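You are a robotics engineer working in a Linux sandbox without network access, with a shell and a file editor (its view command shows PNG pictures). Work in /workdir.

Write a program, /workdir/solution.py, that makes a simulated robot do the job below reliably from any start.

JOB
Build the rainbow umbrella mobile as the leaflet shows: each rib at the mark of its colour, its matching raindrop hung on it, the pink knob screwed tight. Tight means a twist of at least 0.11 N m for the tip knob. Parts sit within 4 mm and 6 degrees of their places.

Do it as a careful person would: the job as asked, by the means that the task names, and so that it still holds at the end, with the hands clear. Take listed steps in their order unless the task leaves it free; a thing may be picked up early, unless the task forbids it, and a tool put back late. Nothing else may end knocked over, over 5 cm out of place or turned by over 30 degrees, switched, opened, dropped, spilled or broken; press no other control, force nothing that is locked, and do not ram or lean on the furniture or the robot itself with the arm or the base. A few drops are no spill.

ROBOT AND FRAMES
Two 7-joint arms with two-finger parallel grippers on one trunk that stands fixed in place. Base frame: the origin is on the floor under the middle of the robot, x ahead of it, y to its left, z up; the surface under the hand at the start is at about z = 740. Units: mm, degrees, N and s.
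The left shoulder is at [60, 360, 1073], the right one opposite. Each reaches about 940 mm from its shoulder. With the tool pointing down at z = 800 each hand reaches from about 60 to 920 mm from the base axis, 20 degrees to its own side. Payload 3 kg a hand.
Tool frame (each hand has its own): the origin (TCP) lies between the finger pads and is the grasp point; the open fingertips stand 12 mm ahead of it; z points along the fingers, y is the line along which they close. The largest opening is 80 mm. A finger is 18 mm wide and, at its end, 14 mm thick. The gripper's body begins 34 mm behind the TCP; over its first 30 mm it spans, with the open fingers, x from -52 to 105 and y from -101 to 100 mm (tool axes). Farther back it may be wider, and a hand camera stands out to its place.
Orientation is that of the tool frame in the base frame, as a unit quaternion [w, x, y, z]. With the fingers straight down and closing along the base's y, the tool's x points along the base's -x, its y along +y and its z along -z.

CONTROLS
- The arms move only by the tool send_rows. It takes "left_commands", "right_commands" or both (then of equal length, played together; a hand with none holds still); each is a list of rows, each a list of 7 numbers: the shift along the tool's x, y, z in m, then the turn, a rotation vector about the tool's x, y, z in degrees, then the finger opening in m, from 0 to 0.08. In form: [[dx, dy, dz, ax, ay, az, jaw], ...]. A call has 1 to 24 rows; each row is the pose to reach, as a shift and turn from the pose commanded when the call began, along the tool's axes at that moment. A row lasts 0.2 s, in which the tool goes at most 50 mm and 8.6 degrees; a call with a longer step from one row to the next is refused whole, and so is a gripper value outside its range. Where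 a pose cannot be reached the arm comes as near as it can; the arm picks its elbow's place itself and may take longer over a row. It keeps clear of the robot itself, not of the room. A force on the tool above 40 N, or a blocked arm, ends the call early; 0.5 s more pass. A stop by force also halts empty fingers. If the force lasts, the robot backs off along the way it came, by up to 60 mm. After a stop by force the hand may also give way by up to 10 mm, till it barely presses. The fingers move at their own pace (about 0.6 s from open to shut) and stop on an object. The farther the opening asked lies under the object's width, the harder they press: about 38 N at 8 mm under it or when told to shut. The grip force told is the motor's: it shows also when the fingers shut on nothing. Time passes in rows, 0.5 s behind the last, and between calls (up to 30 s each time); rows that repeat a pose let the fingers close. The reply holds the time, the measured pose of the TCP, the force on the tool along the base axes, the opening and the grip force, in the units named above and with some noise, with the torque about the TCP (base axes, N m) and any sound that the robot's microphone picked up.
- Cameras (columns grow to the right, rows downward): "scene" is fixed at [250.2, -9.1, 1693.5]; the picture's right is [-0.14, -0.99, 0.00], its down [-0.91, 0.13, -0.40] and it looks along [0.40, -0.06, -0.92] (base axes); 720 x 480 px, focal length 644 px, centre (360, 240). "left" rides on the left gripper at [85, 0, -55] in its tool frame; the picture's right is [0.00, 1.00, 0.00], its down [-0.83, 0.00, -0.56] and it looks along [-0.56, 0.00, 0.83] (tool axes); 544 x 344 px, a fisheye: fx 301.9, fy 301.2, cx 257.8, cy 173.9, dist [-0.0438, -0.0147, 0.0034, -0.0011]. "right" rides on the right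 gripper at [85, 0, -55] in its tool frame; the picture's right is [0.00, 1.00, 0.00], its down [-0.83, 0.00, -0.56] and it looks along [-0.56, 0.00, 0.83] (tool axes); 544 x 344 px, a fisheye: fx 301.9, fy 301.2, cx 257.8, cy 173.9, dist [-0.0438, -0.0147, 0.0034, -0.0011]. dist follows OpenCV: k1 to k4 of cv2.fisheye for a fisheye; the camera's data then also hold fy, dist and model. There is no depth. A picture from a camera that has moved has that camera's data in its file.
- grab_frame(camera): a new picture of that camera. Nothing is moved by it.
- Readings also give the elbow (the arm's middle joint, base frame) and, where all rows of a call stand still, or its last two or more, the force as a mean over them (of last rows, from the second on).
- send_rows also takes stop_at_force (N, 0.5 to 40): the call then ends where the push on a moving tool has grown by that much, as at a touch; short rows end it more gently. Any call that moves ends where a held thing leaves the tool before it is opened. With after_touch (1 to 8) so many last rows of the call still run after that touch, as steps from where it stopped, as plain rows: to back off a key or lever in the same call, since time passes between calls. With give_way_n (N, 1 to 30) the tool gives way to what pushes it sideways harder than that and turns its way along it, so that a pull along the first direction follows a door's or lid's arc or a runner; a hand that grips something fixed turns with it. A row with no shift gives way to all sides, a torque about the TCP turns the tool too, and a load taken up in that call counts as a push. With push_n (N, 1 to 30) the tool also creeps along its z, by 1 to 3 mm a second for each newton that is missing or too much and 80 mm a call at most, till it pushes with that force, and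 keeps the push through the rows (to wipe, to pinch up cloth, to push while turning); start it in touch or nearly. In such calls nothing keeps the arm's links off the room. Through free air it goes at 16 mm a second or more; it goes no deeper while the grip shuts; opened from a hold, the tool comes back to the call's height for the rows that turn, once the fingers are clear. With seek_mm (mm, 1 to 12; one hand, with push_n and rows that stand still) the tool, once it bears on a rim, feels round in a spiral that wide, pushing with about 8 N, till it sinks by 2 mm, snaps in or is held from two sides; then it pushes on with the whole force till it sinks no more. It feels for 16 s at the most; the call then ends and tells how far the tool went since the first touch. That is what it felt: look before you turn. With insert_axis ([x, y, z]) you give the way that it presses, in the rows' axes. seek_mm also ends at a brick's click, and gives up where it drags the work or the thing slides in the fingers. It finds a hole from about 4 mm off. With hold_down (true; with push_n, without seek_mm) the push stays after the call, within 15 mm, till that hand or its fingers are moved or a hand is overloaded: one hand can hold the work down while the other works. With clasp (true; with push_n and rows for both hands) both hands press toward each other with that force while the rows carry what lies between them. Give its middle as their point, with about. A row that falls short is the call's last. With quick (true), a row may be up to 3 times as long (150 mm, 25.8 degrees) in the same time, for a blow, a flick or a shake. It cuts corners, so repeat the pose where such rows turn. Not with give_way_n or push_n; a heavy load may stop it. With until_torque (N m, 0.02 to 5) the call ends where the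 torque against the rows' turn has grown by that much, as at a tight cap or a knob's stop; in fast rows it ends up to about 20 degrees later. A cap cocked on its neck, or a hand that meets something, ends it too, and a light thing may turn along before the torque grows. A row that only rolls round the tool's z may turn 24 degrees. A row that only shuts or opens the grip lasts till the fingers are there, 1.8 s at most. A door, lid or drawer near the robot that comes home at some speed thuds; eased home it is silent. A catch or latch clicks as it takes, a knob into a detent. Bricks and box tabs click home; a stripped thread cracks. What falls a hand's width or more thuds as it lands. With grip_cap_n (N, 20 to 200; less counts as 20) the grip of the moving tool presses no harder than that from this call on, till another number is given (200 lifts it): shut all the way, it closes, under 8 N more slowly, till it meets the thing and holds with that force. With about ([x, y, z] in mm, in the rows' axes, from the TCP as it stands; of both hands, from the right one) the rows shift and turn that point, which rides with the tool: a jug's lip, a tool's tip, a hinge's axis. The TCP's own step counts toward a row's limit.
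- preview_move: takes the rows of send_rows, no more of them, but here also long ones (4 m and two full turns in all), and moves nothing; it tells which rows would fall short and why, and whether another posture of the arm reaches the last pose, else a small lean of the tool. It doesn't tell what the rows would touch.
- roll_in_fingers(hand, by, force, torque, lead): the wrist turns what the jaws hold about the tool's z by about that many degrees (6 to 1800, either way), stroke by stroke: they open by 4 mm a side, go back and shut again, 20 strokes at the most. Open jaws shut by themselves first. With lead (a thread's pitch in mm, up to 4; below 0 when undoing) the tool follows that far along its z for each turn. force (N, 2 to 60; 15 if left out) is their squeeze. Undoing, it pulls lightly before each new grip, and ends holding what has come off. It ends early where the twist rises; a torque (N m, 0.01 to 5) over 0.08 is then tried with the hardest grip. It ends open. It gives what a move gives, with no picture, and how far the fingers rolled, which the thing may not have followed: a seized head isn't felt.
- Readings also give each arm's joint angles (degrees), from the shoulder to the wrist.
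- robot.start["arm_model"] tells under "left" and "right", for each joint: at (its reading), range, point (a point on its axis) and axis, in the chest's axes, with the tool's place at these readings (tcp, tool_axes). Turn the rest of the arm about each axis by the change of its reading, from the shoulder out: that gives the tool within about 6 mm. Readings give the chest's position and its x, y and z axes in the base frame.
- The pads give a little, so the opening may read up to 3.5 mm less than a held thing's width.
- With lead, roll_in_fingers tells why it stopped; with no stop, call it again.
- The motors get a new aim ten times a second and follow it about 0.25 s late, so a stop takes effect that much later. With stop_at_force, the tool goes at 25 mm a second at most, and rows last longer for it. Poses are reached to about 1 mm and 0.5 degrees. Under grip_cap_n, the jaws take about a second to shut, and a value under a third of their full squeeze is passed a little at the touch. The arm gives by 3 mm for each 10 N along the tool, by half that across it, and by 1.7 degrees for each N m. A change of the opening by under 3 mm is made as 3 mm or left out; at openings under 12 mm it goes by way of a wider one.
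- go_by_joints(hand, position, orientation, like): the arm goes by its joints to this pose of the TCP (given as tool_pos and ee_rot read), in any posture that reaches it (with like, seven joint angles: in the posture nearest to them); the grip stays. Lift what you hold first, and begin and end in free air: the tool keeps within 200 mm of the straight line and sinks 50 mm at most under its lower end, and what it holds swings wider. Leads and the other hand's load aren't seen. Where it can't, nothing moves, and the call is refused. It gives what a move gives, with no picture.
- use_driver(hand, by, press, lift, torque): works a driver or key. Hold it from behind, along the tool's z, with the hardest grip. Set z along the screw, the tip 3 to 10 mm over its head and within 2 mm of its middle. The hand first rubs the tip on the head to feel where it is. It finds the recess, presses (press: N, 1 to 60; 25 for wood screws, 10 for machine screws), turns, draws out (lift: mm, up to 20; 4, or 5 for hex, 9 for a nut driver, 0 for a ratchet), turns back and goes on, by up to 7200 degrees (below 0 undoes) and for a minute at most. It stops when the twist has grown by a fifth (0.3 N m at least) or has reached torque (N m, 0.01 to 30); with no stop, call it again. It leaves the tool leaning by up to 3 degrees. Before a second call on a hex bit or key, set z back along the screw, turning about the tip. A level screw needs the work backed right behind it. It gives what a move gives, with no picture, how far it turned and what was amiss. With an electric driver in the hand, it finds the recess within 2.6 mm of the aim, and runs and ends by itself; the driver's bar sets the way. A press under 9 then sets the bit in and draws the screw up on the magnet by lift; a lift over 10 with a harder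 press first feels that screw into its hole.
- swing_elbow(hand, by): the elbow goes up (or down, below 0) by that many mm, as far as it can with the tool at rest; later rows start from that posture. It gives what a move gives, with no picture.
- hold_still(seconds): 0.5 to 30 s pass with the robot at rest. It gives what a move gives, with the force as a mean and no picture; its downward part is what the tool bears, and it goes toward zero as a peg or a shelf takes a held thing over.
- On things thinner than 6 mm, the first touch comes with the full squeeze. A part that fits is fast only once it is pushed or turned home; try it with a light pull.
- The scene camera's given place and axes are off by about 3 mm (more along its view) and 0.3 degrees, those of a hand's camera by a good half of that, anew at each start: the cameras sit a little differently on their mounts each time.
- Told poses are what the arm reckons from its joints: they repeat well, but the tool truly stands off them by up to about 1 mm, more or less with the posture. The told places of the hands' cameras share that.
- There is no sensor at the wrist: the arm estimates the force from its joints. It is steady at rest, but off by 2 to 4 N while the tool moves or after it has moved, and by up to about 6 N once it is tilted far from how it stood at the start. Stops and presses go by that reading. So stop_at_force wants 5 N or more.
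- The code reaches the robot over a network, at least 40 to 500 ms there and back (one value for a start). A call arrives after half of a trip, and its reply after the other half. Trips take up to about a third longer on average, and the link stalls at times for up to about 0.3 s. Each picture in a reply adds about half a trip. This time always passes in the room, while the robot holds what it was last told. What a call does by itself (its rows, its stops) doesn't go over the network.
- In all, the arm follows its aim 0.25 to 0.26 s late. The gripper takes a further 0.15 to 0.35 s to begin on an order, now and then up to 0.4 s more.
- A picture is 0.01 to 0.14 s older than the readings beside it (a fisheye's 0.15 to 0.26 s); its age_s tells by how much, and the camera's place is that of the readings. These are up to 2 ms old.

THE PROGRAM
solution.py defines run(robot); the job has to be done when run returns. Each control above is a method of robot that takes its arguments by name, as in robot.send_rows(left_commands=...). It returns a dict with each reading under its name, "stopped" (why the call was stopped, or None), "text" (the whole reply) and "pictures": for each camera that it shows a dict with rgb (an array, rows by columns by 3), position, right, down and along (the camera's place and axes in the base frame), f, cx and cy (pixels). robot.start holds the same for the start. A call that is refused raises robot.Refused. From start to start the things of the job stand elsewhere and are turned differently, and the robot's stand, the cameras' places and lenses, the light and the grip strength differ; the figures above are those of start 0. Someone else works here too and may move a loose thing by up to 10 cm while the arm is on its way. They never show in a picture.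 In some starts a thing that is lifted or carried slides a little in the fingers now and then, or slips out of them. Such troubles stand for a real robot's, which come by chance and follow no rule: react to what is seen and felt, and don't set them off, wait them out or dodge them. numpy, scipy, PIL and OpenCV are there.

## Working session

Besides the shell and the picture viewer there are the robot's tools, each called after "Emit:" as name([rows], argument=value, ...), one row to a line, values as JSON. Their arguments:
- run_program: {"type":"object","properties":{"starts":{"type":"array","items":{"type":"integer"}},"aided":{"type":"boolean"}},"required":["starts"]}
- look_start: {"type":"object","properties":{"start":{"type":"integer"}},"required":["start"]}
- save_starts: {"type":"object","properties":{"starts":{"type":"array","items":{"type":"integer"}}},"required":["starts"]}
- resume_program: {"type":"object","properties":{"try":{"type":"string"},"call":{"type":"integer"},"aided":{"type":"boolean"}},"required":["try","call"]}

Start 0 reads:
clock: 0.0
left_tool_pos: [513.6, 210.0, 1039.9]
left_ee_rot: [-0.001, 0.001, 1.0, 0.0]
left_ft_force: [0.0, 0.0, 0.0]
left_moment: [0.0, 0.0, 0.0]
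left_grip_width: 79.9
left_grip_force: 0.0
left_joint angles: [12.8, -9.8, 5.4, 134.6, 1.1, 55.4, 17.3]
left_elbow: [84.9, 346.1, 1397.8]
right_tool_pos: [440.3, -273.7, 1085.3]
right_ee_rot: [-0.001, -0.002, 1.0, -0.002]
right_ft_force: [0.0, 0.0, 0.0]
right_moment: [0.0, 0.0, 0.0]
right_grip_width: 79.9
right_grip_force: 0.1
right_joint angles: [5.6, -28.6, 6.7, 144.9, 3.3, 63.7, 9.8]
right_elbow: [-20.1, -358.1, 1389.8]
chest position: [0.2, 0.0, 1073.0]
chest axes: [[1.0, -0.0002, 0.0], [0.0002, 1.0, 0.0], [0.0, 0.0, 1.0]]
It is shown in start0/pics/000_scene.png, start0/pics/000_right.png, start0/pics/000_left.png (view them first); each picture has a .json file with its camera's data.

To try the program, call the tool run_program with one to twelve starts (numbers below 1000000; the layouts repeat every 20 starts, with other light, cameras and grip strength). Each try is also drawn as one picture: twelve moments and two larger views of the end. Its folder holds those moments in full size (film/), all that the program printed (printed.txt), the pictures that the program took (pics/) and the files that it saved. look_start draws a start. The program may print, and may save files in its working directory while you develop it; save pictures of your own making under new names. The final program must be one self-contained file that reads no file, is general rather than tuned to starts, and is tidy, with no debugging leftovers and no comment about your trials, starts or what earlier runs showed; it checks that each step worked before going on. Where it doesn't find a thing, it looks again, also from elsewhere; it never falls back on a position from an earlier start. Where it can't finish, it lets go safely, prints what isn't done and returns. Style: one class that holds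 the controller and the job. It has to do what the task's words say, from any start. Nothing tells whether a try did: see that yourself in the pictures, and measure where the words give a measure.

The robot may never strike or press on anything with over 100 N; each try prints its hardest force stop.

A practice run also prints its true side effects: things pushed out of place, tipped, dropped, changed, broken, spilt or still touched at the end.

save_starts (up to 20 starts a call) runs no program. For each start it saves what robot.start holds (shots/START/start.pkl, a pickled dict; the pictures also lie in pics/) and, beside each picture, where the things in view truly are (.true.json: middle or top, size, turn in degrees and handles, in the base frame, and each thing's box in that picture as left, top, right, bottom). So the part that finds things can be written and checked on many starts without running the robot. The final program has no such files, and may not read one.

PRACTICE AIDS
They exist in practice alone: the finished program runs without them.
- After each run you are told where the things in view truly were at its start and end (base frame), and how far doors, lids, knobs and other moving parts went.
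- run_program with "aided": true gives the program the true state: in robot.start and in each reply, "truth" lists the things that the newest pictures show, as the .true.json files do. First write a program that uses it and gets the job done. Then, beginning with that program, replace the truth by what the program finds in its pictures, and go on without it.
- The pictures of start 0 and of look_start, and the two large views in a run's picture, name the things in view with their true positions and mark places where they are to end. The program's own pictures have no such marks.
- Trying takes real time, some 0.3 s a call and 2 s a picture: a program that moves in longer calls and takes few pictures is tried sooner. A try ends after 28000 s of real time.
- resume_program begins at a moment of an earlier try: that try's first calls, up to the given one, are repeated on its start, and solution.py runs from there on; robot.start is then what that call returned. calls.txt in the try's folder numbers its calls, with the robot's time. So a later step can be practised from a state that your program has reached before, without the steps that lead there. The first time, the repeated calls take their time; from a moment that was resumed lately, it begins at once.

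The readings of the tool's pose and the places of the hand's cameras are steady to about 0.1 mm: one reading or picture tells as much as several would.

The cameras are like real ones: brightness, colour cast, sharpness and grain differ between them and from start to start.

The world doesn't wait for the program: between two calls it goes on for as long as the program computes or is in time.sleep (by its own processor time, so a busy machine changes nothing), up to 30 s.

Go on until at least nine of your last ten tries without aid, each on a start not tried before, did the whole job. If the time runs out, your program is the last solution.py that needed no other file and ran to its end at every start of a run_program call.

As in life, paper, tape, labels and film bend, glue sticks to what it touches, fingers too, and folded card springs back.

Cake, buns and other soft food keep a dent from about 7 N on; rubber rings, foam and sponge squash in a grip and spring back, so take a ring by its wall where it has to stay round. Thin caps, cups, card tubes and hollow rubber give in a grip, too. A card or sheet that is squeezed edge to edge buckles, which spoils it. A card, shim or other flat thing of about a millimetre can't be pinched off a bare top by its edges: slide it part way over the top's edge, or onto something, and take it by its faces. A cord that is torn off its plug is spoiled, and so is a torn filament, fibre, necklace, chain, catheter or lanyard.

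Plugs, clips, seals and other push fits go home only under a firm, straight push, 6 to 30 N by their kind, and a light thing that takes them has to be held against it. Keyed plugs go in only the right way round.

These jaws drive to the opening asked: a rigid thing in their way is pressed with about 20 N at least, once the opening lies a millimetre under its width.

```bash
cd /workdir; ls -laR . | head -50; cat start0/pics/*.json; nproc; free -g; python3 -V
```

```text
.:
total 16
drwxr-xr-x  4 agent agent 4096 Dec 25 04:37 .
drwxr-xr-x 22 root  root  4096 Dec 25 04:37 ..
drwxr-xr-x  2 agent agent 4096 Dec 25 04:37 pics
drwxr-xr-x  3 agent agent 4096 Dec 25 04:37 start0

./pics:
total 8
drwxr-xr-x 2 agent agent 4096 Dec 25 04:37 .
drwxr-xr-x 4 agent agent 4096 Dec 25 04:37 ..

./start0:
total 12
drwxr-xr-x 3 agent agent 4096 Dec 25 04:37 .
drwxr-xr-x 4 agent agent 4096 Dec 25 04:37 ..
drwxr-xr-x 2 agent agent 4096 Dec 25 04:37 pics

./start0/pics:
total 988
drwxr-xr-x 2 agent agent   4096 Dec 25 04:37 .
drwxr-xr-x 3 agent agent   4096 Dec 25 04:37 ..
-rw-r--r-- 1 agent agent    272 Jan  1  1970 000_left.json
-rw-r--r-- 1 agent agent 268015 Jan  1  1970 000_left.png
-rw-r--r-- 1 agent agent    271 Jan  1  1970 000_right.json
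-rw-r--r-- 1 agent agent 271918 Jan  1  1970 000_right.png
-rw-r--r-- 1 agent agent    195 Jan  1  1970 000_scene.json
-rw-r--r-- 1 agent agent 444900 Jan  1  1970 000_scene.png
{"position": [428.8, 210.2, 1094.9], "right": [0.0023, 1.0, 0.0003], "down": [0.8284, -0.0021, 0.5602], "along": [0.5602, -0.0009, -0.8284], "f": 301.9, "cx": 257.8, "cy": 173.9, "fy": 301.2, "dist": [-0.0438, -0.0147, 0.0034, -0.0011], "model": "fisheye", "age_s": 0.227}{"position": [356.4, -274.0, 1140.0], "right": [-0.0026, 1.0, -0.0039], "down": [0.8278, 0.0043, 0.561], "along": [0.561, -0.0017, -0.8278], "f": 301.9, "cx": 257.8, "cy": 173.9, "fy": 301.2, "dist": [-0.0438, -0.0147, 0.0034, -0.0011], "model": "fisheye", "age_s": 0.19}{"position": [250.2, -9.1, 1693.5], "right": [-0.1374, -0.9905, 0.0], "down": [-0.9071, 0.1258, -0.4017], "along": [0.3979, -0.0552, -0.9158], "f": 643.8, "cx": 360.0, "cy": 240.0, "age_s": 0.03}2
               total        used        free      shared  buff/cache   available
Mem:               3           0           3           0           0           3
Swap:              0           0           0
Python 3.13.15
```

View /workdir/start0/pics/000_scene.png

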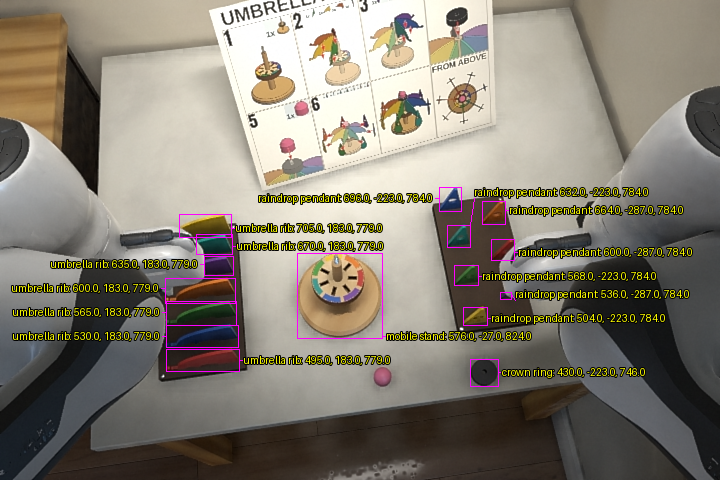

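View /workdir/start0/pics/000_right.png

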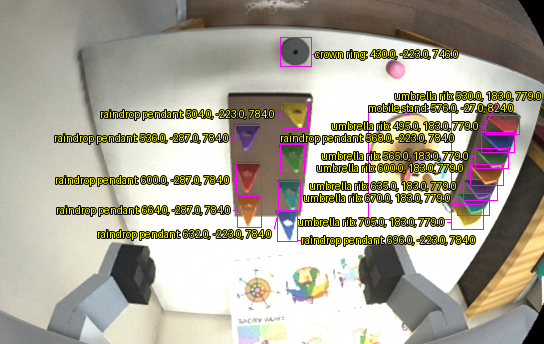

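View /workdir/start0/pics/000_left.png

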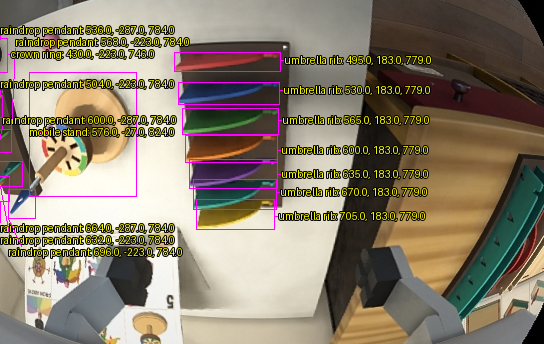

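Emit:
save_starts(starts=[0,1,2,3,4,5,6,7,8,9,10,11,12,13,14,15,16,17,18,19])

```text
shots/0: start.pkl, pics/000_scene.true.json, pics/000_right.true.json, pics/000_left.true.json
shots/1: start.pkl, pics/000_scene.true.json, pics/000_right.true.json, pics/000_left.true.json
shots/2: start.pkl, pics/000_scene.true.json, pics/000_right.true.json, pics/000_left.true.json
shots/3: start.pkl, pics/000_scene.true.json, pics/000_right.true.json, pics/000_left.true.json
shots/4: start.pkl, pics/000_scene.true.json, pics/000_right.true.json, pics/000_left.true.json
shots/5: start.pkl, pics/000_scene.true.json, pics/000_right.true.json, pics/000_left.true.json
shots/6: start.pkl, pics/000_scene.true.json, pics/000_right.true.json, pics/000_left.true.json
shots/7: start.pkl, pics/000_scene.true.json, pics/000_right.true.json, pics/000_left.true.json
shots/8: start.pkl, pics/000_scene.true.json, pics/000_right.true.json, pics/000_left.true.json
shots/9: start.pkl, pics/000_scene.true.json, pics/000_right.true.json, pics/000_left.true.json
shots/10: start.pkl, pics/000_scene.true.json, pics/000_right.true.json, pics/000_left.true.json
shots/11: start.pkl, pics/000_scene.true.json, pics/000_right.true.json, pics/000_left.true.json
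shots/12: start.pkl, pics/000_scene.true.json, pics/000_right.true.json, pics/000_left.true.json
shots/13: start.pkl, pics/000_scene.true.json, pics/000_right.true.json, pics/000_left.true.json
shots/14: start.pkl, pics/000_scene.true.json, pics/000_right.true.json, pics/000_left.true.json
shots/15: start.pkl, pics/000_scene.true.json, pics/000_right.true.json, pics/000_left.true.json
shots/16: start.pkl, pics/000_scene.true.json, pics/000_right.true.json, pics/000_left.true.json
shots/17: start.pkl, pics/000_scene.true.json, pics/000_right.true.json, pics/000_left.true.json
shots/18: start.pkl, pics/000_scene.true.json, pics/000_right.true.json, pics/000_left.true.json
shots/19: start.pkl, pics/000_scene.true.json, pics/000_right.true.json, pics/000_left.true.json
```

```bash
cd /workdir; ls shots/0 shots/0/pics; cat shots/0/pics/000_scene.true.json; echo; python3 -c "
import pickle
d=pickle.load(open('shots/0/start.pkl','rb'))
for k,v in d.items():
    if k!='pictures': print(k, v)
print({k:{a:(b.shape if hasattr(b,'shape') else b) for a,b in v.items()} for k,v in d['pictures'].items()})
"; pip list 2>/dev/null
```

```text
shots/0:
pics
start.pkl

shots/0/pics:
000_left.json
000_left.png
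000_left.true.json
000_right.json
000_right.png
000_right.true.json
000_scene.json
000_scene.png
000_scene.true.json
{"time_s": 0.0, "things": [{"name": "mobile stand", "centre": [576.0, -27.0, 824.0], "size": [130.0, 130.0, 167.0], "yaw": 145.0, "tilt": 0, "foot_top_z": [740.0, 907.0], "box": [297, 253, 382, 338]}, {"name": "umbrella rib", "centre": [495.0, 183.0, 779.0], "size": [105.0, 4.0, 72.0], "yaw": 90.0, "tilt": 0, "foot_top_z": [743.0, 816.0], "box": [166, 349, 239, 371]}, {"name": "raindrop pendant", "centre": [600.0, -287.0, 784.0], "size": [36.0, 4.0, 83.0], "yaw": -90.0, "tilt": 0, "foot_top_z": [743.0, 826.0], "box": [491, 239, 514, 260]}, {"name": "umbrella rib", "centre": [600.0, 183.0, 779.0], "size": [105.0, 4.0, 72.0], "yaw": 90.0, "tilt": 0, "foot_top_z": [743.0, 816.0], "box": [165, 278, 235, 303]}, {"name": "raindrop pendant", "centre": [664.0, -287.0, 784.0], "size": [36.0, 4.0, 83.0], "yaw": -90.0, "tilt": 0, "foot_top_z": [743.0, 826.0], "box": [482, 201, 505, 224]}, {"name": "umbrella rib", "centre": [705.0, 183.0, 779.0], "size": [105.0, 4.0, 72.0], "yaw": 90.0, "tilt": 0, "foot_top_z": [743.0, 816.0], "box": [179, 214, 231, 237]}, {"name": "raindrop pendant", "centre": [504.0, -223.0, 784.0], "size": [36.0, 4.0, 83.0], "yaw": -90.0, "tilt": 0, "foot_top_z": [743.0, 826.0], "box": [463, 307, 487, 325]}, {"name": "umbrella rib", "centre": [565.0, 183.0, 779.0], "size": [105.0, 4.0, 72.0], "yaw": 90.0, "tilt": 0, "foot_top_z": [743.0, 816.0], "box": [166, 301, 236, 325]}, {"name": "raindrop pendant", "centre": [568.0, -223.0, 784.0], "size": [36.0, 4.0, 83.0], "yaw": -90.0, "tilt": 0, "foot_top_z": [743.0, 826.0], "box": [454, 265, 478, 285]}, {"name": "umbrella rib", "centre": [670.0, 183.0, 779.0], "size": [105.0, 4.0, 72.0], "yaw": 90.0, "tilt":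 0, "foot_top_z": [743.0, 816.0], "box": [196, 234, 232, 254]}, {"name": "raindrop pendant", "centre": [632.0, -223.0, 784.0], "size": [36.0, 4.0, 83.0], "yaw": -90.0, "tilt": 0, "foot_top_z": [743.0, 826.0], "box": [447, 225, 470, 247]}, {"name": "umbrella rib", "centre": [530.0, 183.0, 779.0], "size": [105.0, 4.0, 72.0], "yaw": 90.0, "tilt": 0, "foot_top_z": [743.0, 816.0], "box": [166, 325, 238, 347]}, {"name": "raindrop pendant", "centre": [696.0, -223.0, 784.0], "size": [36.0, 4.0, 83.0], "yaw": -90.0, "tilt": 0, "foot_top_z": [743.0, 826.0], "box": [439, 187, 461, 211]}, {"name": "umbrella rib", "centre": [635.0, 183.0, 779.0], "size": [105.0, 4.0, 72.0], "yaw": 90.0, "tilt": 0, "foot_top_z": [743.0, 816.0], "box": [204, 256, 233, 275]}, {"name": "raindrop pendant", "centre": [536.0, -287.0, 784.0], "size": [36.0, 4.0, 83.0], "yaw": -90.0, "tilt": 0, "foot_top_z": [743.0, 826.0], "box": [500, 292, 511, 299]}, {"name": "crown ring", "centre": [430.0, -223.0, 746.0], "size": [38.0, 36.0, 12.0], "yaw": -35.0, "tilt": 0, "foot_top_z": [740.0, 752.0], "box": [470, 359, 498, 386]}]}
stopped None
text clock: 0.0
left_tool_pos: [513.6, 210.0, 1039.9]
left_ee_rot: [-0.001, 0.001, 1.0, 0.0]
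left_ft_force: [0.0, 0.0, 0.0]
left_moment: [0.0, 0.0, 0.0]
left_grip_width: 79.9
left_grip_force: 0.0
left_joint angles: [12.8, -9.8, 5.4, 134.6, 1.1, 55.4, 17.3]
left_elbow: [84.9, 346.1, 1397.8]
right_tool_pos: [440.3, -273.7, 1085.3]
right_ee_rot: [-0.001, -0.002, 1.0, -0.002]
right_ft_force: [0.0, 0.0, 0.0]
right_moment: [0.0, 0.0, 0.0]
right_grip_width: 79.9
right_grip_force: 0.1
right_joint angles: [5.6, -28.6, 6.7, 144.9, 3.3, 63.7, 9.8]
right_elbow: [-20.1, -358.1, 1389.8]
chest position: [0.2, 0.0, 1073.0]
chest axes: [[1.0, -0.0002, 0.0], [0.0002, 1.0, 0.0], [0.0, 0.0, 1.0]]
clock 0.0
left_tool_pos [513.6, 210.0, 1039.9]
left_ee_rot [-0.001, 0.001, 1.0, 0.0]
left_ft_force [0.0, 0.0, 0.0]
left_moment [0.0, 0.0, 0.0]
left_grip_width 79.9
left_grip_force 0.0
left_joint angles [12.8, -9.8, 5.4, 134.6, 1.1, 55.4, 17.3]
left_elbow [84.9, 346.1, 1397.8]
right_tool_pos [440.3, -273.7, 1085.3]
right_ee_rot [-0.001, -0.002, 1.0, -0.002]
right_ft_force [0.0, 0.0, 0.0]
right_moment [0.0, 0.0, 0.0]
right_grip_width 79.9
right_grip_force 0.1
right_joint angles [5.6, -28.6, 6.7, 144.9, 3.3, 63.7, 9.8]
right_elbow [-20.1, -358.1, 1389.8]
chest position [0.2, 0.0, 1073.0]
chest axes [[1.0, -0.0002, 0.0], [0.0002, 1.0, 0.0], [0.0, 0.0, 1.0]]
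arm_model {'left': {'at': [12.78, -9.82, 5.37, 134.55, 1.13, 55.36, 17.32], 'range': [[-164.0, 164.0], [-99.0, 99.0], [-164.0, 164.0], [6.0, 174.0], [-164.0, 164.0], [-33.0, 179.0], [-209.0, 119.0]], 'point': [[60.0, 360.0, 0.0], [60.0, 360.0, 0.0], [7.4, 371.9, 311.4], [84.7, 346.5, 325.4], [430.0, 236.3, 174.1], [430.0, 236.3, 174.1], [513.7, 210.0, 66.9]], 'axis': [[0.0, 0.0, -1.0], [0.2212, 0.9752, 0.0], [0.1663, -0.0377, -0.9854], [0.3101, 0.9506, 0.016], [-0.7837, 0.2461, 0.5703], [0.2995, 0.9541, -0.0003], [0.0022, -0.0004, 1.0]], 'slides': [False, False, False, False, False, False, False], 'tcp': [513.5, 210.1, -33.1], 'tool_axes': [[-1.0, 0.0019, 0.0022], [0.0019, 1.0, 0.0004], [-0.0022, 0.0004, -1.0]]}, 'right': {'at': [5.57, -28.62, 6.68, 144.93, 3.32, 63.68, 9.8], 'range': [[-164.0, 164.0], [-99.0, 99.0], [-164.0, 164.0], [6.0, 174.0], [-164.0, 164.0], [-33.0, 179.0], [-209.0, 119.0]], 'point': [[60.0, -360.0, 0.0], [60.0, -360.0, 0.0], [-90.6, -374.7, 277.4], [-20.0, -358.2, 316.6], [354.0, -288.0, 219.4], [354.0, -288.0, 219.4], [440.6, -273.2, 112.3]], 'axis': [[0.0, 0.0, 1.0], [-0.0971, 0.9953, 0.0], [-0.4767, -0.0465, 0.8778], [-0.1981, 0.9786, -0.0557], [0.8822, 0.1533, -0.4451], [-0.1731, 0.9849, -0.0039], [-0.0012, -0.0042, -1.0]], 'slides': [False, False, False, False, False, False, False], 'tcp': [440.5, -273.6, 12.3], 'tool_axes': [[-1.0, -0.0028, 0.0012], [-0.0028, 1.0, -0.0042], [-0.0012, -0.0042, -1.0]]}}
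{'scene': {'position': (3,), 'right': (3,), 'down': (3,), 'along': (3,), 'f': 643.8, 'cx': 360.0, 'cy': 240.0, 'age_s': 0.03, 'rgb': (480, 720, 3)}, 'right': {'position': (3,), 'right': (3,), 'down': (3,), 'along': (3,), 'f': 301.9, 'cx': 257.8, 'cy': 173.9, 'fy': 301.2, 'dist': (4,), 'model': 'fisheye', 'age_s': 0.19, 'rgb': (344, 544, 3)}, 'left': {'position': (3,), 'right': (3,), 'down': (3,), 'along': (3,), 'f': 301.9, 'cx': 257.8, 'cy': 173.9, 'fy': 301.2, 'dist': (4,), 'model': 'fisheye', 'age_s': 0.227, 'rgb': (344, 544, 3)}}
```

```bash
cd /workdir; mkdir -p v; python3 -c "
import pickle,cv2,numpy as np
d=pickle.load(open('shots/0/start.pkl','rb'))
im=d['pictures']['scene']['rgb'][:,:,::-1]
cv2.imwrite('v/a.png',cv2.resize(im[0:200,200:510],None,fx=4.5,fy=4.5,interpolation=cv2.INTER_CUBIC))
"
```

```text
(no output)
```

View /workdir/v/a.png

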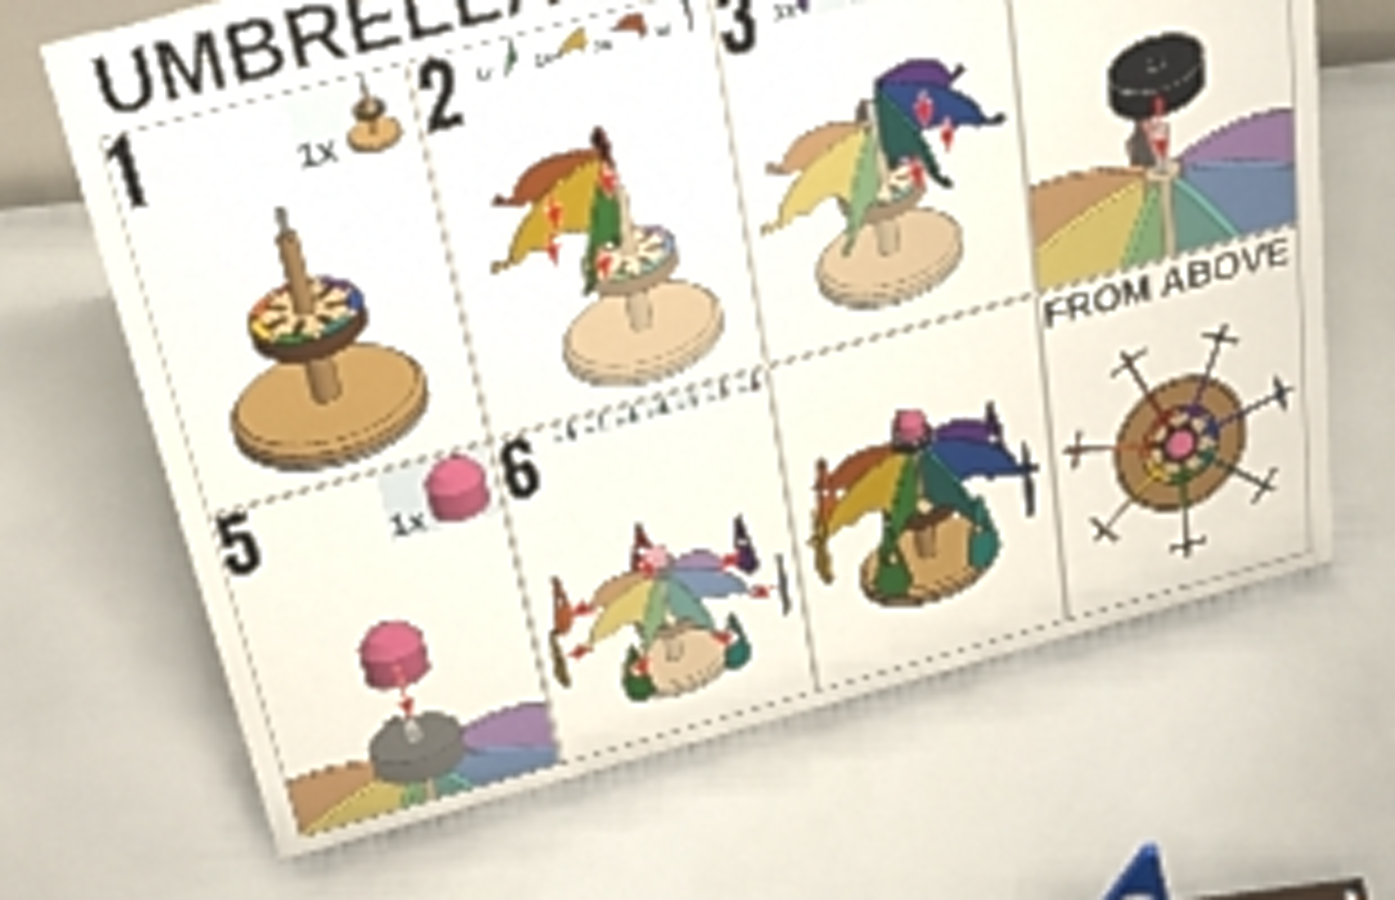

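```bash
cd /workdir; python3 -c "
import pickle,cv2,numpy as np,json
ims=[]
for s in range(20):
    d=pickle.load(open(f'shots/{s}/start.pkl','rb'))
    im=d['pictures']['scene']['rgb'][:,:,::-1].copy()
    cv2.putText(im,str(s),(10,40),0,1.4,(0,0,255),3)
    ims.append(cv2.resize(im,(480,320),interpolation=cv2.INTER_AREA))
    th={}
    for c in ['scene','left','right']:
        for t in json.load(open(f'shots/{s}/pics/000_{c}.true.json'))['things']:
            th[(t['name'],tuple(t['centre']))]=t
    print(s, 'L',d['left_tool_pos'],'R',d['right_tool_pos'], 'cam',d['pictures']['scene']['position'], d['pictures']['scene']['f'])
    names=sorted(set(k[0] for k in th))
    for n in names:
        l=[t for k,t in sorted(th.items()) if k[0]==n]
        print('   ',n,len(l),l[0]['size'],l[0]['yaw'],l[0]['foot_top_z'],l[0]['centre'][:2],l[-1]['centre'][:2] if len(l)>1 else '')
cv2.imwrite('v/a.png',np.vstack([np.hstack(ims[i*4:i*4+4]) for i in range(5)]))
"
```

```text
0 L [513.6, 210.0, 1039.9] R [440.3, -273.7, 1085.3] cam [ 250.2   -9.1 1693.5] 643.8
    crown ring 1 [38.0, 36.0, 12.0] -35.0 [740.0, 752.0] [430.0, -223.0] 
    mobile stand 1 [130.0, 130.0, 167.0] 145.0 [740.0, 907.0] [576.0, -27.0] 
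    raindrop pendant 7 [36.0, 4.0, 83.0] -90.0 [743.0, 826.0] [504.0, -223.0] [696.0, -223.0]
    umbrella rib 7 [105.0, 4.0, 72.0] 90.0 [743.0, 816.0] [495.0, 183.0] [705.0, 183.0]
1 L [625.4, 167.5, 1068.3] R [478.0, -202.4, 1024.7] cam [ -26.1  739.  1528.7] 659.4
    crown ring 1 [38.0, 36.0, 12.0] 117.0 [740.0, 752.0] [567.0, 61.0] 
    mobile stand 1 [130.0, 130.0, 167.0] 44.0 [740.0, 907.0] [661.0, -86.0] 
    raindrop pendant 7 [36.0, 4.0, 83.0] -90.0 [743.0, 826.0] [504.0, -223.0] [696.0, -223.0]
    umbrella rib 7 [105.0, 4.0, 72.0] 90.0 [743.0, 816.0] [495.0, 183.0] [705.0, 183.0]
2 L [515.2, 124.8, 1047.3] R [537.3, -361.9, 1043.8] cam [ -82.7   -9.3 1517.9] 351.5
    crown ring 1 [38.0, 36.0, 12.0] -62.0 [740.0, 752.0] [623.0, -30.0] 
    mobile stand 1 [130.0, 130.0, 167.0] -7.0 [740.0, 907.0] [694.0, -203.0] 
    raindrop pendant 7 [36.0, 4.0, 83.0] -90.0 [743.0, 826.0] [554.0, -323.0] [746.0, -323.0]
    umbrella rib 7 [105.0, 4.0, 72.0] 90.0 [743.0, 816.0] [545.0, 83.0] [755.0, 83.0]
3 L [644.0, 230.5, 1024.7] R [518.8, -293.6, 1070.1] cam [   7.6  776.7 1488.8] 659.4
    crown ring 1 [38.0, 36.0, 12.0] -22.0 [740.0, 752.0] [520.0, 54.0] 
    mobile stand 1 [130.0, 130.0, 167.0] 63.0 [740.0, 907.0] [729.0, -33.0] 
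    raindrop pendant 7 [36.0, 4.0, 83.0] -90.0 [743.0, 826.0] [554.0, -223.0] [746.0, -223.0]
    umbrella rib 7 [105.0, 4.0, 72.0] 90.0 [743.0, 816.0] [545.0, 183.0] [755.0, 183.0]
4 L [573.7, 132.5, 1063.9] R [468.5, -290.4, 1106.2] cam [ 230.9  505.9 1312.8] 551.1
    crown ring 1 [38.0, 36.0, 12.0] -65.0 [740.0, 752.0] [412.0, 1.0] 
    mobile stand 1 [130.0, 130.0, 167.0] -175.0 [740.0, 907.0] [531.0, -134.0] 
    raindrop pendant 7 [36.0, 4.0, 83.0] -90.0 [743.0, 826.0] [454.0, -273.0] [646.0, -273.0]
    umbrella rib 7 [105.0, 4.0, 72.0] 90.0 [743.0, 816.0] [445.0, 133.0] [655.0, 133.0]
5 L [650.5, 230.0, 1075.0] R [507.5, -186.0, 1093.9] cam [ 455.9   35.3 1713.8] 494.1
    crown ring 1 [38.0, 36.0, 12.0] 20.0 [740.0, 752.0] [760.0, 34.0] 
    mobile stand 1 [130.0, 130.0, 167.0] -161.0 [740.0, 907.0] [622.0, -4.0] 
    raindrop pendant 7 [36.0, 4.0, 83.0] -90.0 [743.0, 826.0] [504.0, -223.0] [696.0, -223.0]
    umbrella rib 7 [105.0, 4.0, 72.0] 90.0 [743.0, 816.0] [495.0, 183.0] [705.0, 183.0]
6 L [483.3, 208.7, 1078.2] R [520.2, -315.1, 1057.5] cam [-124.9  938.8 1873.9] 659.4
    crown ring 1 [38.0, 36.0, 12.0] 167.0 [740.0, 752.0] [470.0, -44.0] 
    mobile stand 1 [130.0, 130.0, 167.0] 31.0 [740.0, 907.0] [696.0, -31.0] 
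    raindrop pendant 7 [36.0, 4.0, 83.0] -90.0 [743.0, 826.0] [504.0, -223.0] [696.0, -223.0]
    umbrella rib 7 [105.0, 4.0, 72.0] 90.0 [743.0, 816.0] [495.0, 183.0] [705.0, 183.0]
7 L [637.2, 226.0, 1081.9] R [463.1, -308.1, 1025.0] cam [ 275.8 2147.4 2324.9] 659.4
    crown ring 1 [38.0, 36.0, 12.0] 65.0 [740.0, 752.0] [538.0, -11.0] 
    mobile stand 1 [130.0, 130.0, 167.0] 156.0 [740.0, 907.0] [665.0, -96.0] 
    raindrop pendant 7 [36.0, 4.0, 83.0] -90.0 [743.0, 826.0] [604.0, -273.0] [796.0, -273.0]
    umbrella rib 7 [105.0, 4.0, 72.0] 90.0 [743.0, 816.0] [595.0, 133.0] [805.0, 133.0]
8 L [655.5, 188.6, 1095.5] R [570.0, -236.4, 1101.4] cam [ 230.1 1575.3 2164.9] 659.4
    crown ring 1 [38.0, 36.0, 12.0] 47.0 [740.0, 752.0] [758.0, -37.0] 
    mobile stand 1 [130.0, 130.0, 167.0] 160.0 [740.0, 907.0] [625.0, -15.0] 
    raindrop pendant 7 [36.0, 4.0, 83.0] -90.0 [743.0, 826.0] [504.0, -223.0] [696.0, -223.0]
    umbrella rib 7 [105.0, 4.0, 72.0] 90.0 [743.0, 816.0] [495.0, 183.0] [705.0, 183.0]
9 L [490.6, 179.7, 1057.1] R [624.4, -277.2, 1014.6] cam [ 573.3  597.7 1413.7] 590.9
    crown ring 1 [38.0, 36.0, 12.0] -55.0 [740.0, 752.0] [797.0, 50.0] 
    mobile stand 1 [130.0, 130.0, 167.0] 136.0 [740.0, 907.0] [647.0, -72.0] 
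    raindrop pendant 7 [36.0, 4.0, 83.0] -90.0 [743.0, 826.0] [554.0, -223.0] [746.0, -223.0]
    umbrella rib 7 [105.0, 4.0, 72.0] 90.0 [743.0, 816.0] [545.0, 183.0] [755.0, 183.0]
10 L [529.2, 204.1, 1040.3] R [488.8, -225.4, 1029.9] cam [ 309.3 1264.  1770.2] 659.4
    crown ring 1 [38.0, 36.0, 12.0] 170.0 [740.0, 752.0] [717.0, -6.0] 
    mobile stand 1 [130.0, 130.0, 167.0] -90.0 [740.0, 907.0] [548.0, -39.0] 
    raindrop pendant 7 [36.0, 4.0, 83.0] -90.0 [743.0, 826.0] [504.0, -223.0] [696.0, -223.0]
    umbrella rib 7 [105.0, 4.0, 72.0] 90.0 [743.0, 816.0] [495.0, 183.0] [705.0, 183.0]
11 L [583.0, 221.1, 1079.9] R [550.1, -288.6, 1065.0] cam [ 282.4  -21.1 1689.8] 659.4
    crown ring 1 [38.0, 36.0, 12.0] -19.0 [740.0, 752.0] [627.0, 65.0] 
    mobile stand 1 [130.0, 130.0, 167.0] 172.0 [740.0, 907.0] [556.0, -75.0] 
    raindrop pendant 7 [36.0, 4.0, 83.0] -90.0 [743.0, 826.0] [504.0, -223.0] [696.0, -223.0]
    umbrella rib 7 [105.0, 4.0, 72.0] 90.0 [743.0, 816.0] [495.0, 183.0] [705.0, 183.0]
12 L [624.8, 246.9, 1096.6] R [503.6, -254.9, 1003.2] cam [ 478.     8.1 1703.5] 497.9
    crown ring 1 [38.0, 36.0, 12.0] 177.0 [740.0, 752.0] [687.0, 16.0] 
    mobile stand 1 [130.0, 130.0, 167.0] 129.0 [740.0, 907.0] [712.0, -132.0] 
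    raindrop pendant 7 [36.0, 4.0, 83.0] -90.0 [743.0, 826.0] [554.0, -273.0] [746.0, -273.0]
    umbrella rib 7 [105.0, 4.0, 72.0] 90.0 [743.0, 816.0] [545.0, 133.0] [755.0, 133.0]
13 L [512.9, 216.3, 1006.7] R [452.1, -243.8, 1078.7] cam [ 468.6  -57.7 1712.6] 586.7
    crown ring 1 [38.0, 36.0, 12.0] 127.0 [740.0, 752.0] [469.0, -105.0] 
    mobile stand 1 [130.0, 130.0, 167.0] -137.0 [740.0, 907.0] [628.0, -20.0] 
    raindrop pendant 7 [36.0, 4.0, 83.0] -90.0 [743.0, 826.0] [504.0, -223.0] [696.0, -223.0]
    umbrella rib 7 [105.0, 4.0, 72.0] 90.0 [743.0, 816.0] [495.0, 183.0] [705.0, 183.0]
14 L [541.3, 132.0, 1097.5] R [479.5, -264.9, 1103.4] cam [ 472.  -300.6 1687.1] 566.6
    crown ring 1 [38.0, 36.0, 12.0] 159.0 [740.0, 752.0] [802.0, -105.0] 
    mobile stand 1 [130.0, 130.0, 167.0] -5.0 [740.0, 907.0] [689.0, -94.0] 
    raindrop pendant 7 [36.0, 4.0, 83.0] -90.0 [743.0, 826.0] [554.0, -323.0] [746.0, -323.0]
    umbrella rib 7 [105.0, 4.0, 72.0] 90.0 [743.0, 816.0] [545.0, 83.0] [755.0, 83.0]
15 L [542.6, 150.0, 1092.9] R [563.9, -249.3, 1044.5] cam [ 341.3  869.6 1617.6] 659.4
    crown ring 1 [38.0, 36.0, 12.0] -62.0 [740.0, 752.0] [538.0, -47.0] 
    mobile stand 1 [130.0, 130.0, 167.0] 6.0 [740.0, 907.0] [657.0, -74.0] 
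    raindrop pendant 7 [36.0, 4.0, 83.0] -90.0 [743.0, 826.0] [504.0, -223.0] [696.0, -223.0]
    umbrella rib 7 [105.0, 4.0, 72.0] 90.0 [743.0, 816.0] [495.0, 183.0] [705.0, 183.0]
16 L [623.7, 202.8, 1006.3] R [471.6, -303.1, 1062.0] cam [ 477.5 -232.  1716. ] 545.0
    crown ring 1 [38.0, 36.0, 12.0] 149.0 [740.0, 752.0] [484.0, 7.0] 
    mobile stand 1 [130.0, 130.0, 167.0] -39.0 [740.0, 907.0] [754.0, -96.0] 
    raindrop pendant 7 [36.0, 4.0, 83.0] -90.0 [743.0, 826.0] [554.0, -323.0] [746.0, -323.0]
    umbrella rib 7 [105.0, 4.0, 72.0] 90.0 [743.0, 816.0] [545.0, 83.0] [755.0, 83.0]
17 L [481.1, 63.2, 1041.7] R [539.8, -313.3, 1046.7] cam [ 473.4   74.2 1713.2] 548.9
    crown ring 1 [38.0, 36.0, 12.0] 124.0 [740.0, 752.0] [567.0, -41.0] 
    mobile stand 1 [130.0, 130.0, 167.0] 129.0 [740.0, 907.0] [741.0, -150.0] 
    raindrop pendant 7 [36.0, 4.0, 83.0] -90.0 [743.0, 826.0] [554.0, -323.0] [746.0, -323.0]
    umbrella rib 7 [105.0, 4.0, 72.0] 90.0 [743.0, 816.0] [545.0, 83.0] [755.0, 83.0]
18 L [506.4, 161.3, 1102.4] R [508.7, -236.0, 1094.8] cam [ 173.8  763.2 1641.8] 659.4
    crown ring 1 [38.0, 36.0, 12.0] -168.0 [740.0, 752.0] [445.0, -251.0] 
    mobile stand 1 [130.0, 130.0, 167.0] 115.0 [740.0, 907.0] [598.0, -37.0] 
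    raindrop pendant 7 [36.0, 4.0, 83.0] -90.0 [743.0, 826.0] [504.0, -223.0] [696.0, -223.0]
    umbrella rib 7 [105.0, 4.0, 72.0] 90.0 [743.0, 816.0] [495.0, 183.0] [705.0, 183.0]
19 L [549.3, 187.8, 1108.2] R [586.2, -366.4, 1003.3] cam [ 436.   -67.4 1707.3] 595.2
    crown ring 1 [38.0, 36.0, 12.0] 72.0 [740.0, 752.0] [433.0, -221.0] 
    mobile stand 1 [130.0, 130.0, 167.0] 94.0 [740.0, 907.0] [648.0, -16.0] 
    raindrop pendant 7 [36.0, 4.0, 83.0] -90.0 [743.0, 826.0] [504.0, -223.0] [696.0, -223.0]
    umbrella rib 7 [105.0, 4.0, 72.0] 90.0 [743.0, 816.0] [495.0, 183.0] [705.0, 183.0]
```

View /workdir/v/a.png

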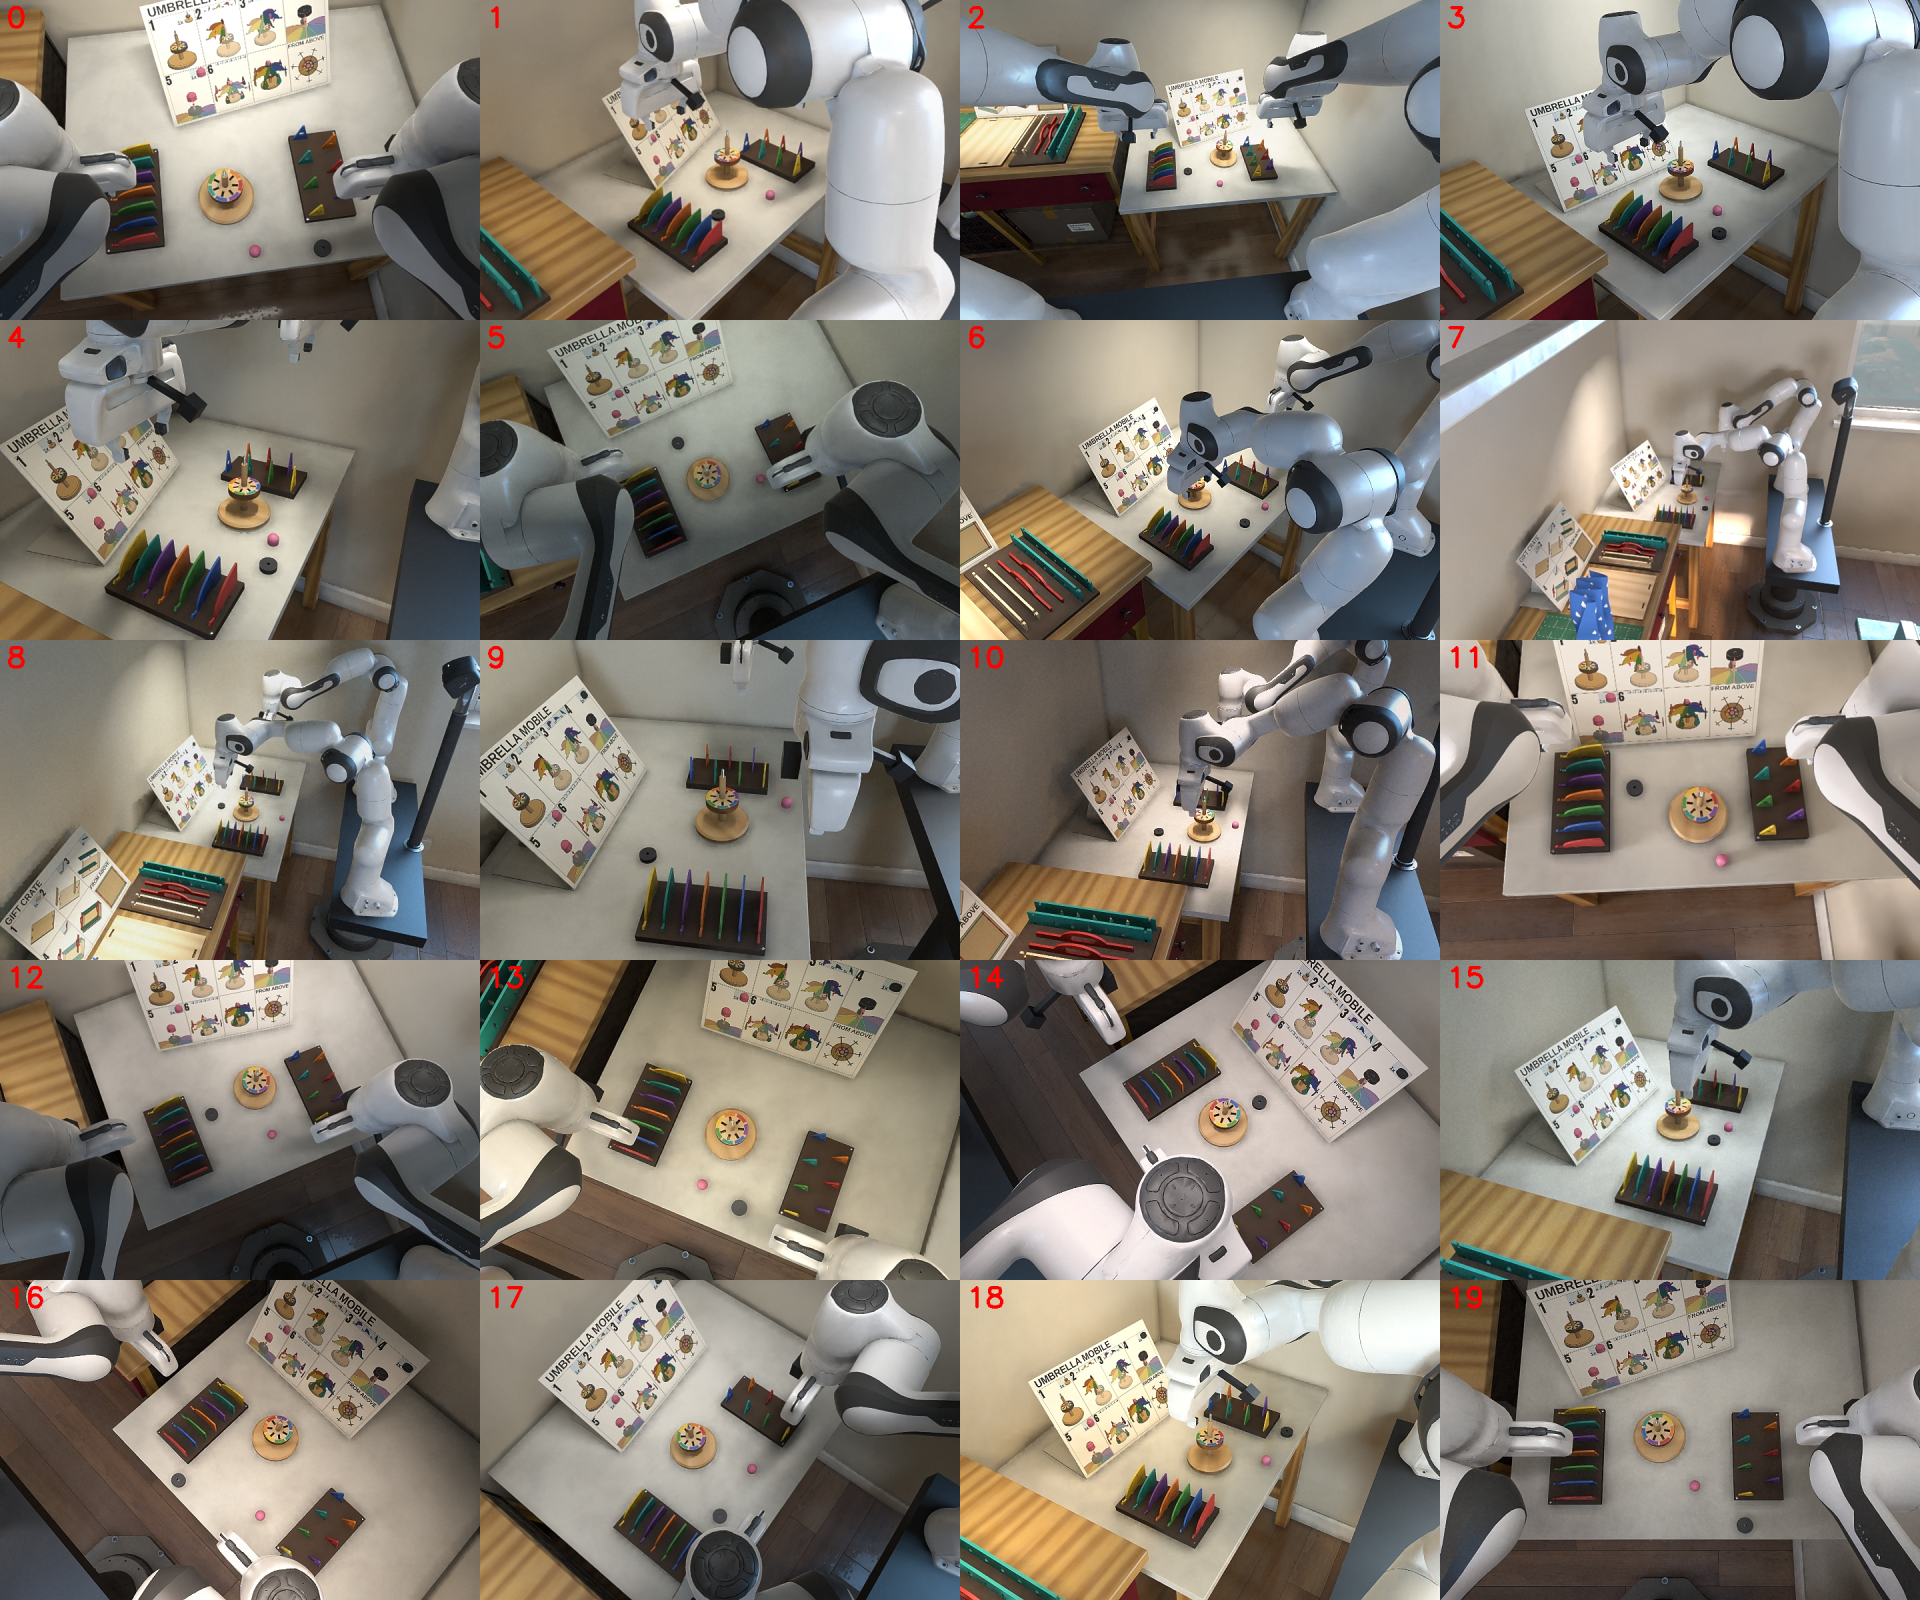

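```bash
cd /workdir; mkdir -p dev; cat > dev/base.py <<'EOF'
import numpy as np, cv2, pickle, time
from scipy.spatial.transform import Rotation as Rot
def q2R(q): return Rot.from_quat([q[1],q[2],q[3],q[0]]).as_matrix()
def R2q(R):
    q=Rot.from_matrix(R).as_quat(); return [float(q[3]),float(q[0]),float(q[1]),float(q[2])]
def Rz(a): return Rot.from_euler('z',a,degrees=True).as_matrix()
def Ry(a): return Rot.from_euler('y',a,degrees=True).as_matrix()
def Rx(a): return Rot.from_euler('x',a,degrees=True).as_matrix()
DOWN=np.diag([-1.,1,-1])
CAMP=np.array([85.,0,-55]); CAMA=np.array([-0.56,0,0.8285])
def look_pose(target,dist,az,el):
    # camera looks toward azimuth az, el degrees below the horizontal; the tool points steeper than the camera
    tilt=56-el
    R=Rz(az)@Ry(-tilt)@DOWN
    c=np.array(target,float)-dist*(R@CAMA)
    return c-R@CAMP,R
class Bot:
    def __init__(s,robot):
        s.r=robot; s.last=robot.start; s.jaw={'left':0.08,'right':0.08}; s.shots=[]
    def pose(s,h): return np.array(s.last[h+'_tool_pos'],float),q2R(s.last[h+'_ee_rot'])
    def upd(s,rep):
        if 'left_tool_pos' in rep or 'right_tool_pos' in rep:
            s.last={**s.last,**rep}
        return rep
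    def move(s,h,p,R=None,step=40,astep=8,jaw=None,hold=0,**kw):
        p0,R0=s.pose(h)
        if R is None: R=R0
        if jaw is not None: s.jaw[h]=jaw/1000
        p=np.array(p,float)
        rv=Rot.from_matrix(R0.T@R).as_rotvec(degrees=True)
        n=int(max(1,np.ceil(np.linalg.norm(p-p0)/step),np.ceil(np.linalg.norm(rv)/astep)))
        if n+hold>24:
            f=20/n
            s.move(h,p0+(p-p0)*f,R0@Rot.from_rotvec(rv*f,degrees=True).as_matrix(),step,astep,**kw)
            return s.move(h,p,R,step,astep,hold=hold,**kw)
        d=R0.T@(p-p0)/1000
        rows=[[*map(float,d*k/n),*map(float,rv*k/n),s.jaw[h]] for k in range(1,n+1)]
        rows+=[rows[-1]]*hold
        rep=s.upd(s.r.send_rows(**{h+'_commands':rows},**kw))
        p1,R1=s.pose(h)
        print('move',h,np.round(p,1),'err',np.round(p1-p,1),np.round(Rot.from_matrix(R1@R.T).as_rotvec(degrees=True),1),'F',rep.get(h+'_ft_force'),'w',rep.get(h+'_grip_width'),'stop',rep['stopped'],'t',rep.get('clock'))
        return rep
    def shot(s,h,tag=''):
        rep=s.upd(s.r.grab_frame(camera=h))
        pic=dict(rep['pictures'][h]); pic['tag']=tag; pic['cam']=h
        pic['read']={k:v for k,v in s.last.items() if k not in('pictures','text','arm_model')}
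        s.shots.append(pic)
        return pic
    def save(s,name='shots.pkl'):
        pickle.dump(s.shots,open(name,'wb'))
EOF
cat > dev/e1.py <<'EOF'
def run(robot):
    b=Bot(robot)
    print(robot.start.get('truth'))
    try:
        r=b.move('left',[513,210,1060],DOWN); print(r.keys()); print(r['text'])
        r=robot.grab_frame(camera='left'); print(r.keys()); print(r['text'])
        # leaflet
        for tgt in ([860,40,870],[880,-90,870]):
            p,R=look_pose(tgt,230,-10,40)
            b.move('left',p+[0,0,60],R); b.move('left',p,R); b.shot('left','leaf')
        b.move('left',[560,50,1060],DOWN)
        # stand
        for az,el,d in ((0,90,170),(0,56,190),(-60,45,190),(-90,30,200)):
            p,R=look_pose([576,-27,850],d,az,el)
            if el==90: p[2]+=30
            b.move('left',[p[0],p[1],max(p[2],1000)],R)
            b.move('left',p,R); b.shot('left','stand')
            b.move('left',[p[0],p[1],max(p[2],1000)],R)
        # ribs
        for tgt,az,el,d in (([495,183,785],0,30,170),([495,183,785],0,56,170),([560,183,785],0,85,190),([520,183,785],-60,45,200),([495,183,785],0,18,160)):
            p,R=look_pose(tgt,d,az,el)
            b.move('left',[p[0],p[1],max(p[2],950)],R)
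            b.move('left',p,R); b.shot('left','rib')
            b.move('left',[p[0],p[1],max(p[2],950)],R)
        b.move('left',[513,250,1060],DOWN)
        for tgt,az,el,d in (([504,-240,795],0,30,170),([504,-240,795],0,56,170),([560,-255,785],0,85,190),([520,-240,795],50,45,200),([430,-223,750],0,56,150),([440,-90,750],0,56,150),([440,-90,750],0,40,170)):
            p,R=look_pose(tgt,d,az,el)
            b.move('right',[p[0],p[1],max(p[2],950)],R)
            b.move('right',p,R); b.shot('right','drop')
            b.move('right',[p[0],p[1],max(p[2],950)],R)
    finally:
        b.save()
EOF
cat dev/base.py dev/e1.py > solution.py
python3 - <<'EOF'
import sys; sys.path.insert(0,'dev')
from base import *
d=pickle.load(open('shots/0/start.pkl','rb'))['pictures']['scene']
def bp(u,v,z):
    r=np.array(d['along'])+np.array(d['right'])*(u-d['cx'])/d['f']+np.array(d['down'])*(v-d['cy'])/d['f']
    p=np.array(d['position']); return p+r*(z-p[2])/r[2]
print(bp(262,190,740),bp(496,124,740),bp(382,376,752),[bp(209,10,z) for z in (900,950,1000)])
for a in [([860,40,870],230,-10,40),([576,-27,850],170,0,90),([576,-27,850],190,0,56),([576,-27,850],190,-60,45),([576,-27,850],200,-90,30),([495,183,785],170,0,30),([495,183,785],170,0,56),([495,183,785],160,0,18),([560,183,785],190,0,85),([504,-240,795],170,0,30),([504,-240,795],170,0,56),([430,-223,750],150,0,56)]:
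    p,R=look_pose(*a); print(a,p.round(),R[:,2].round(2))
EOF
```

```text
[777.57059716  83.38792138 740.        ] [ 851.99103593 -333.67687252  740.        ] [439.86641475 -67.87945716 752.        ] [array([1025.1031886 ,  126.70398522,  900.        ]), array([976.27501036, 118.14670827, 950.        ]), array([ 927.44683213,  109.58943132, 1000.        ])]
([860, 40, 870], 230, -10, 40) [782.  54. 988.] [ 0.27 -0.05 -0.96]
([576, -27, 850], 170, 0, 90) [616. -27. 927.] [-0.56  0.   -0.83]
([576, -27, 850], 190, 0, 56) [555. -27. 952.] [ 0.  0. -1.]
([576, -27, 850], 190, -60, 45) [556.   8. 946.] [ 0.1  -0.17 -0.98]
([576, -27, 850], 200, -90, 30) [576.  46. 938.] [ 0.   -0.44 -0.9 ]
([495, 183, 785], 170, 0, 30) [448. 183. 858.] [ 0.44  0.   -0.9 ]
([495, 183, 785], 170, 0, 56) [485. 183. 871.] [ 0.  0. -1.]
([495, 183, 785], 160, 0, 18) [444. 183. 843.] [ 0.62  0.   -0.79]
([560, 183, 785], 190, 0, 85) [591. 183. 885.] [-0.48  0.   -0.87]
([504, -240, 795], 170, 0, 30) [ 457. -240.  868.] [ 0.44  0.   -0.9 ]
([504, -240, 795], 170, 0, 56) [ 494. -240.  881.] [ 0.  0. -1.]
([430, -223, 750], 150, 0, 56) [ 431. -223.  819.] [ 0.  0. -1.]
```

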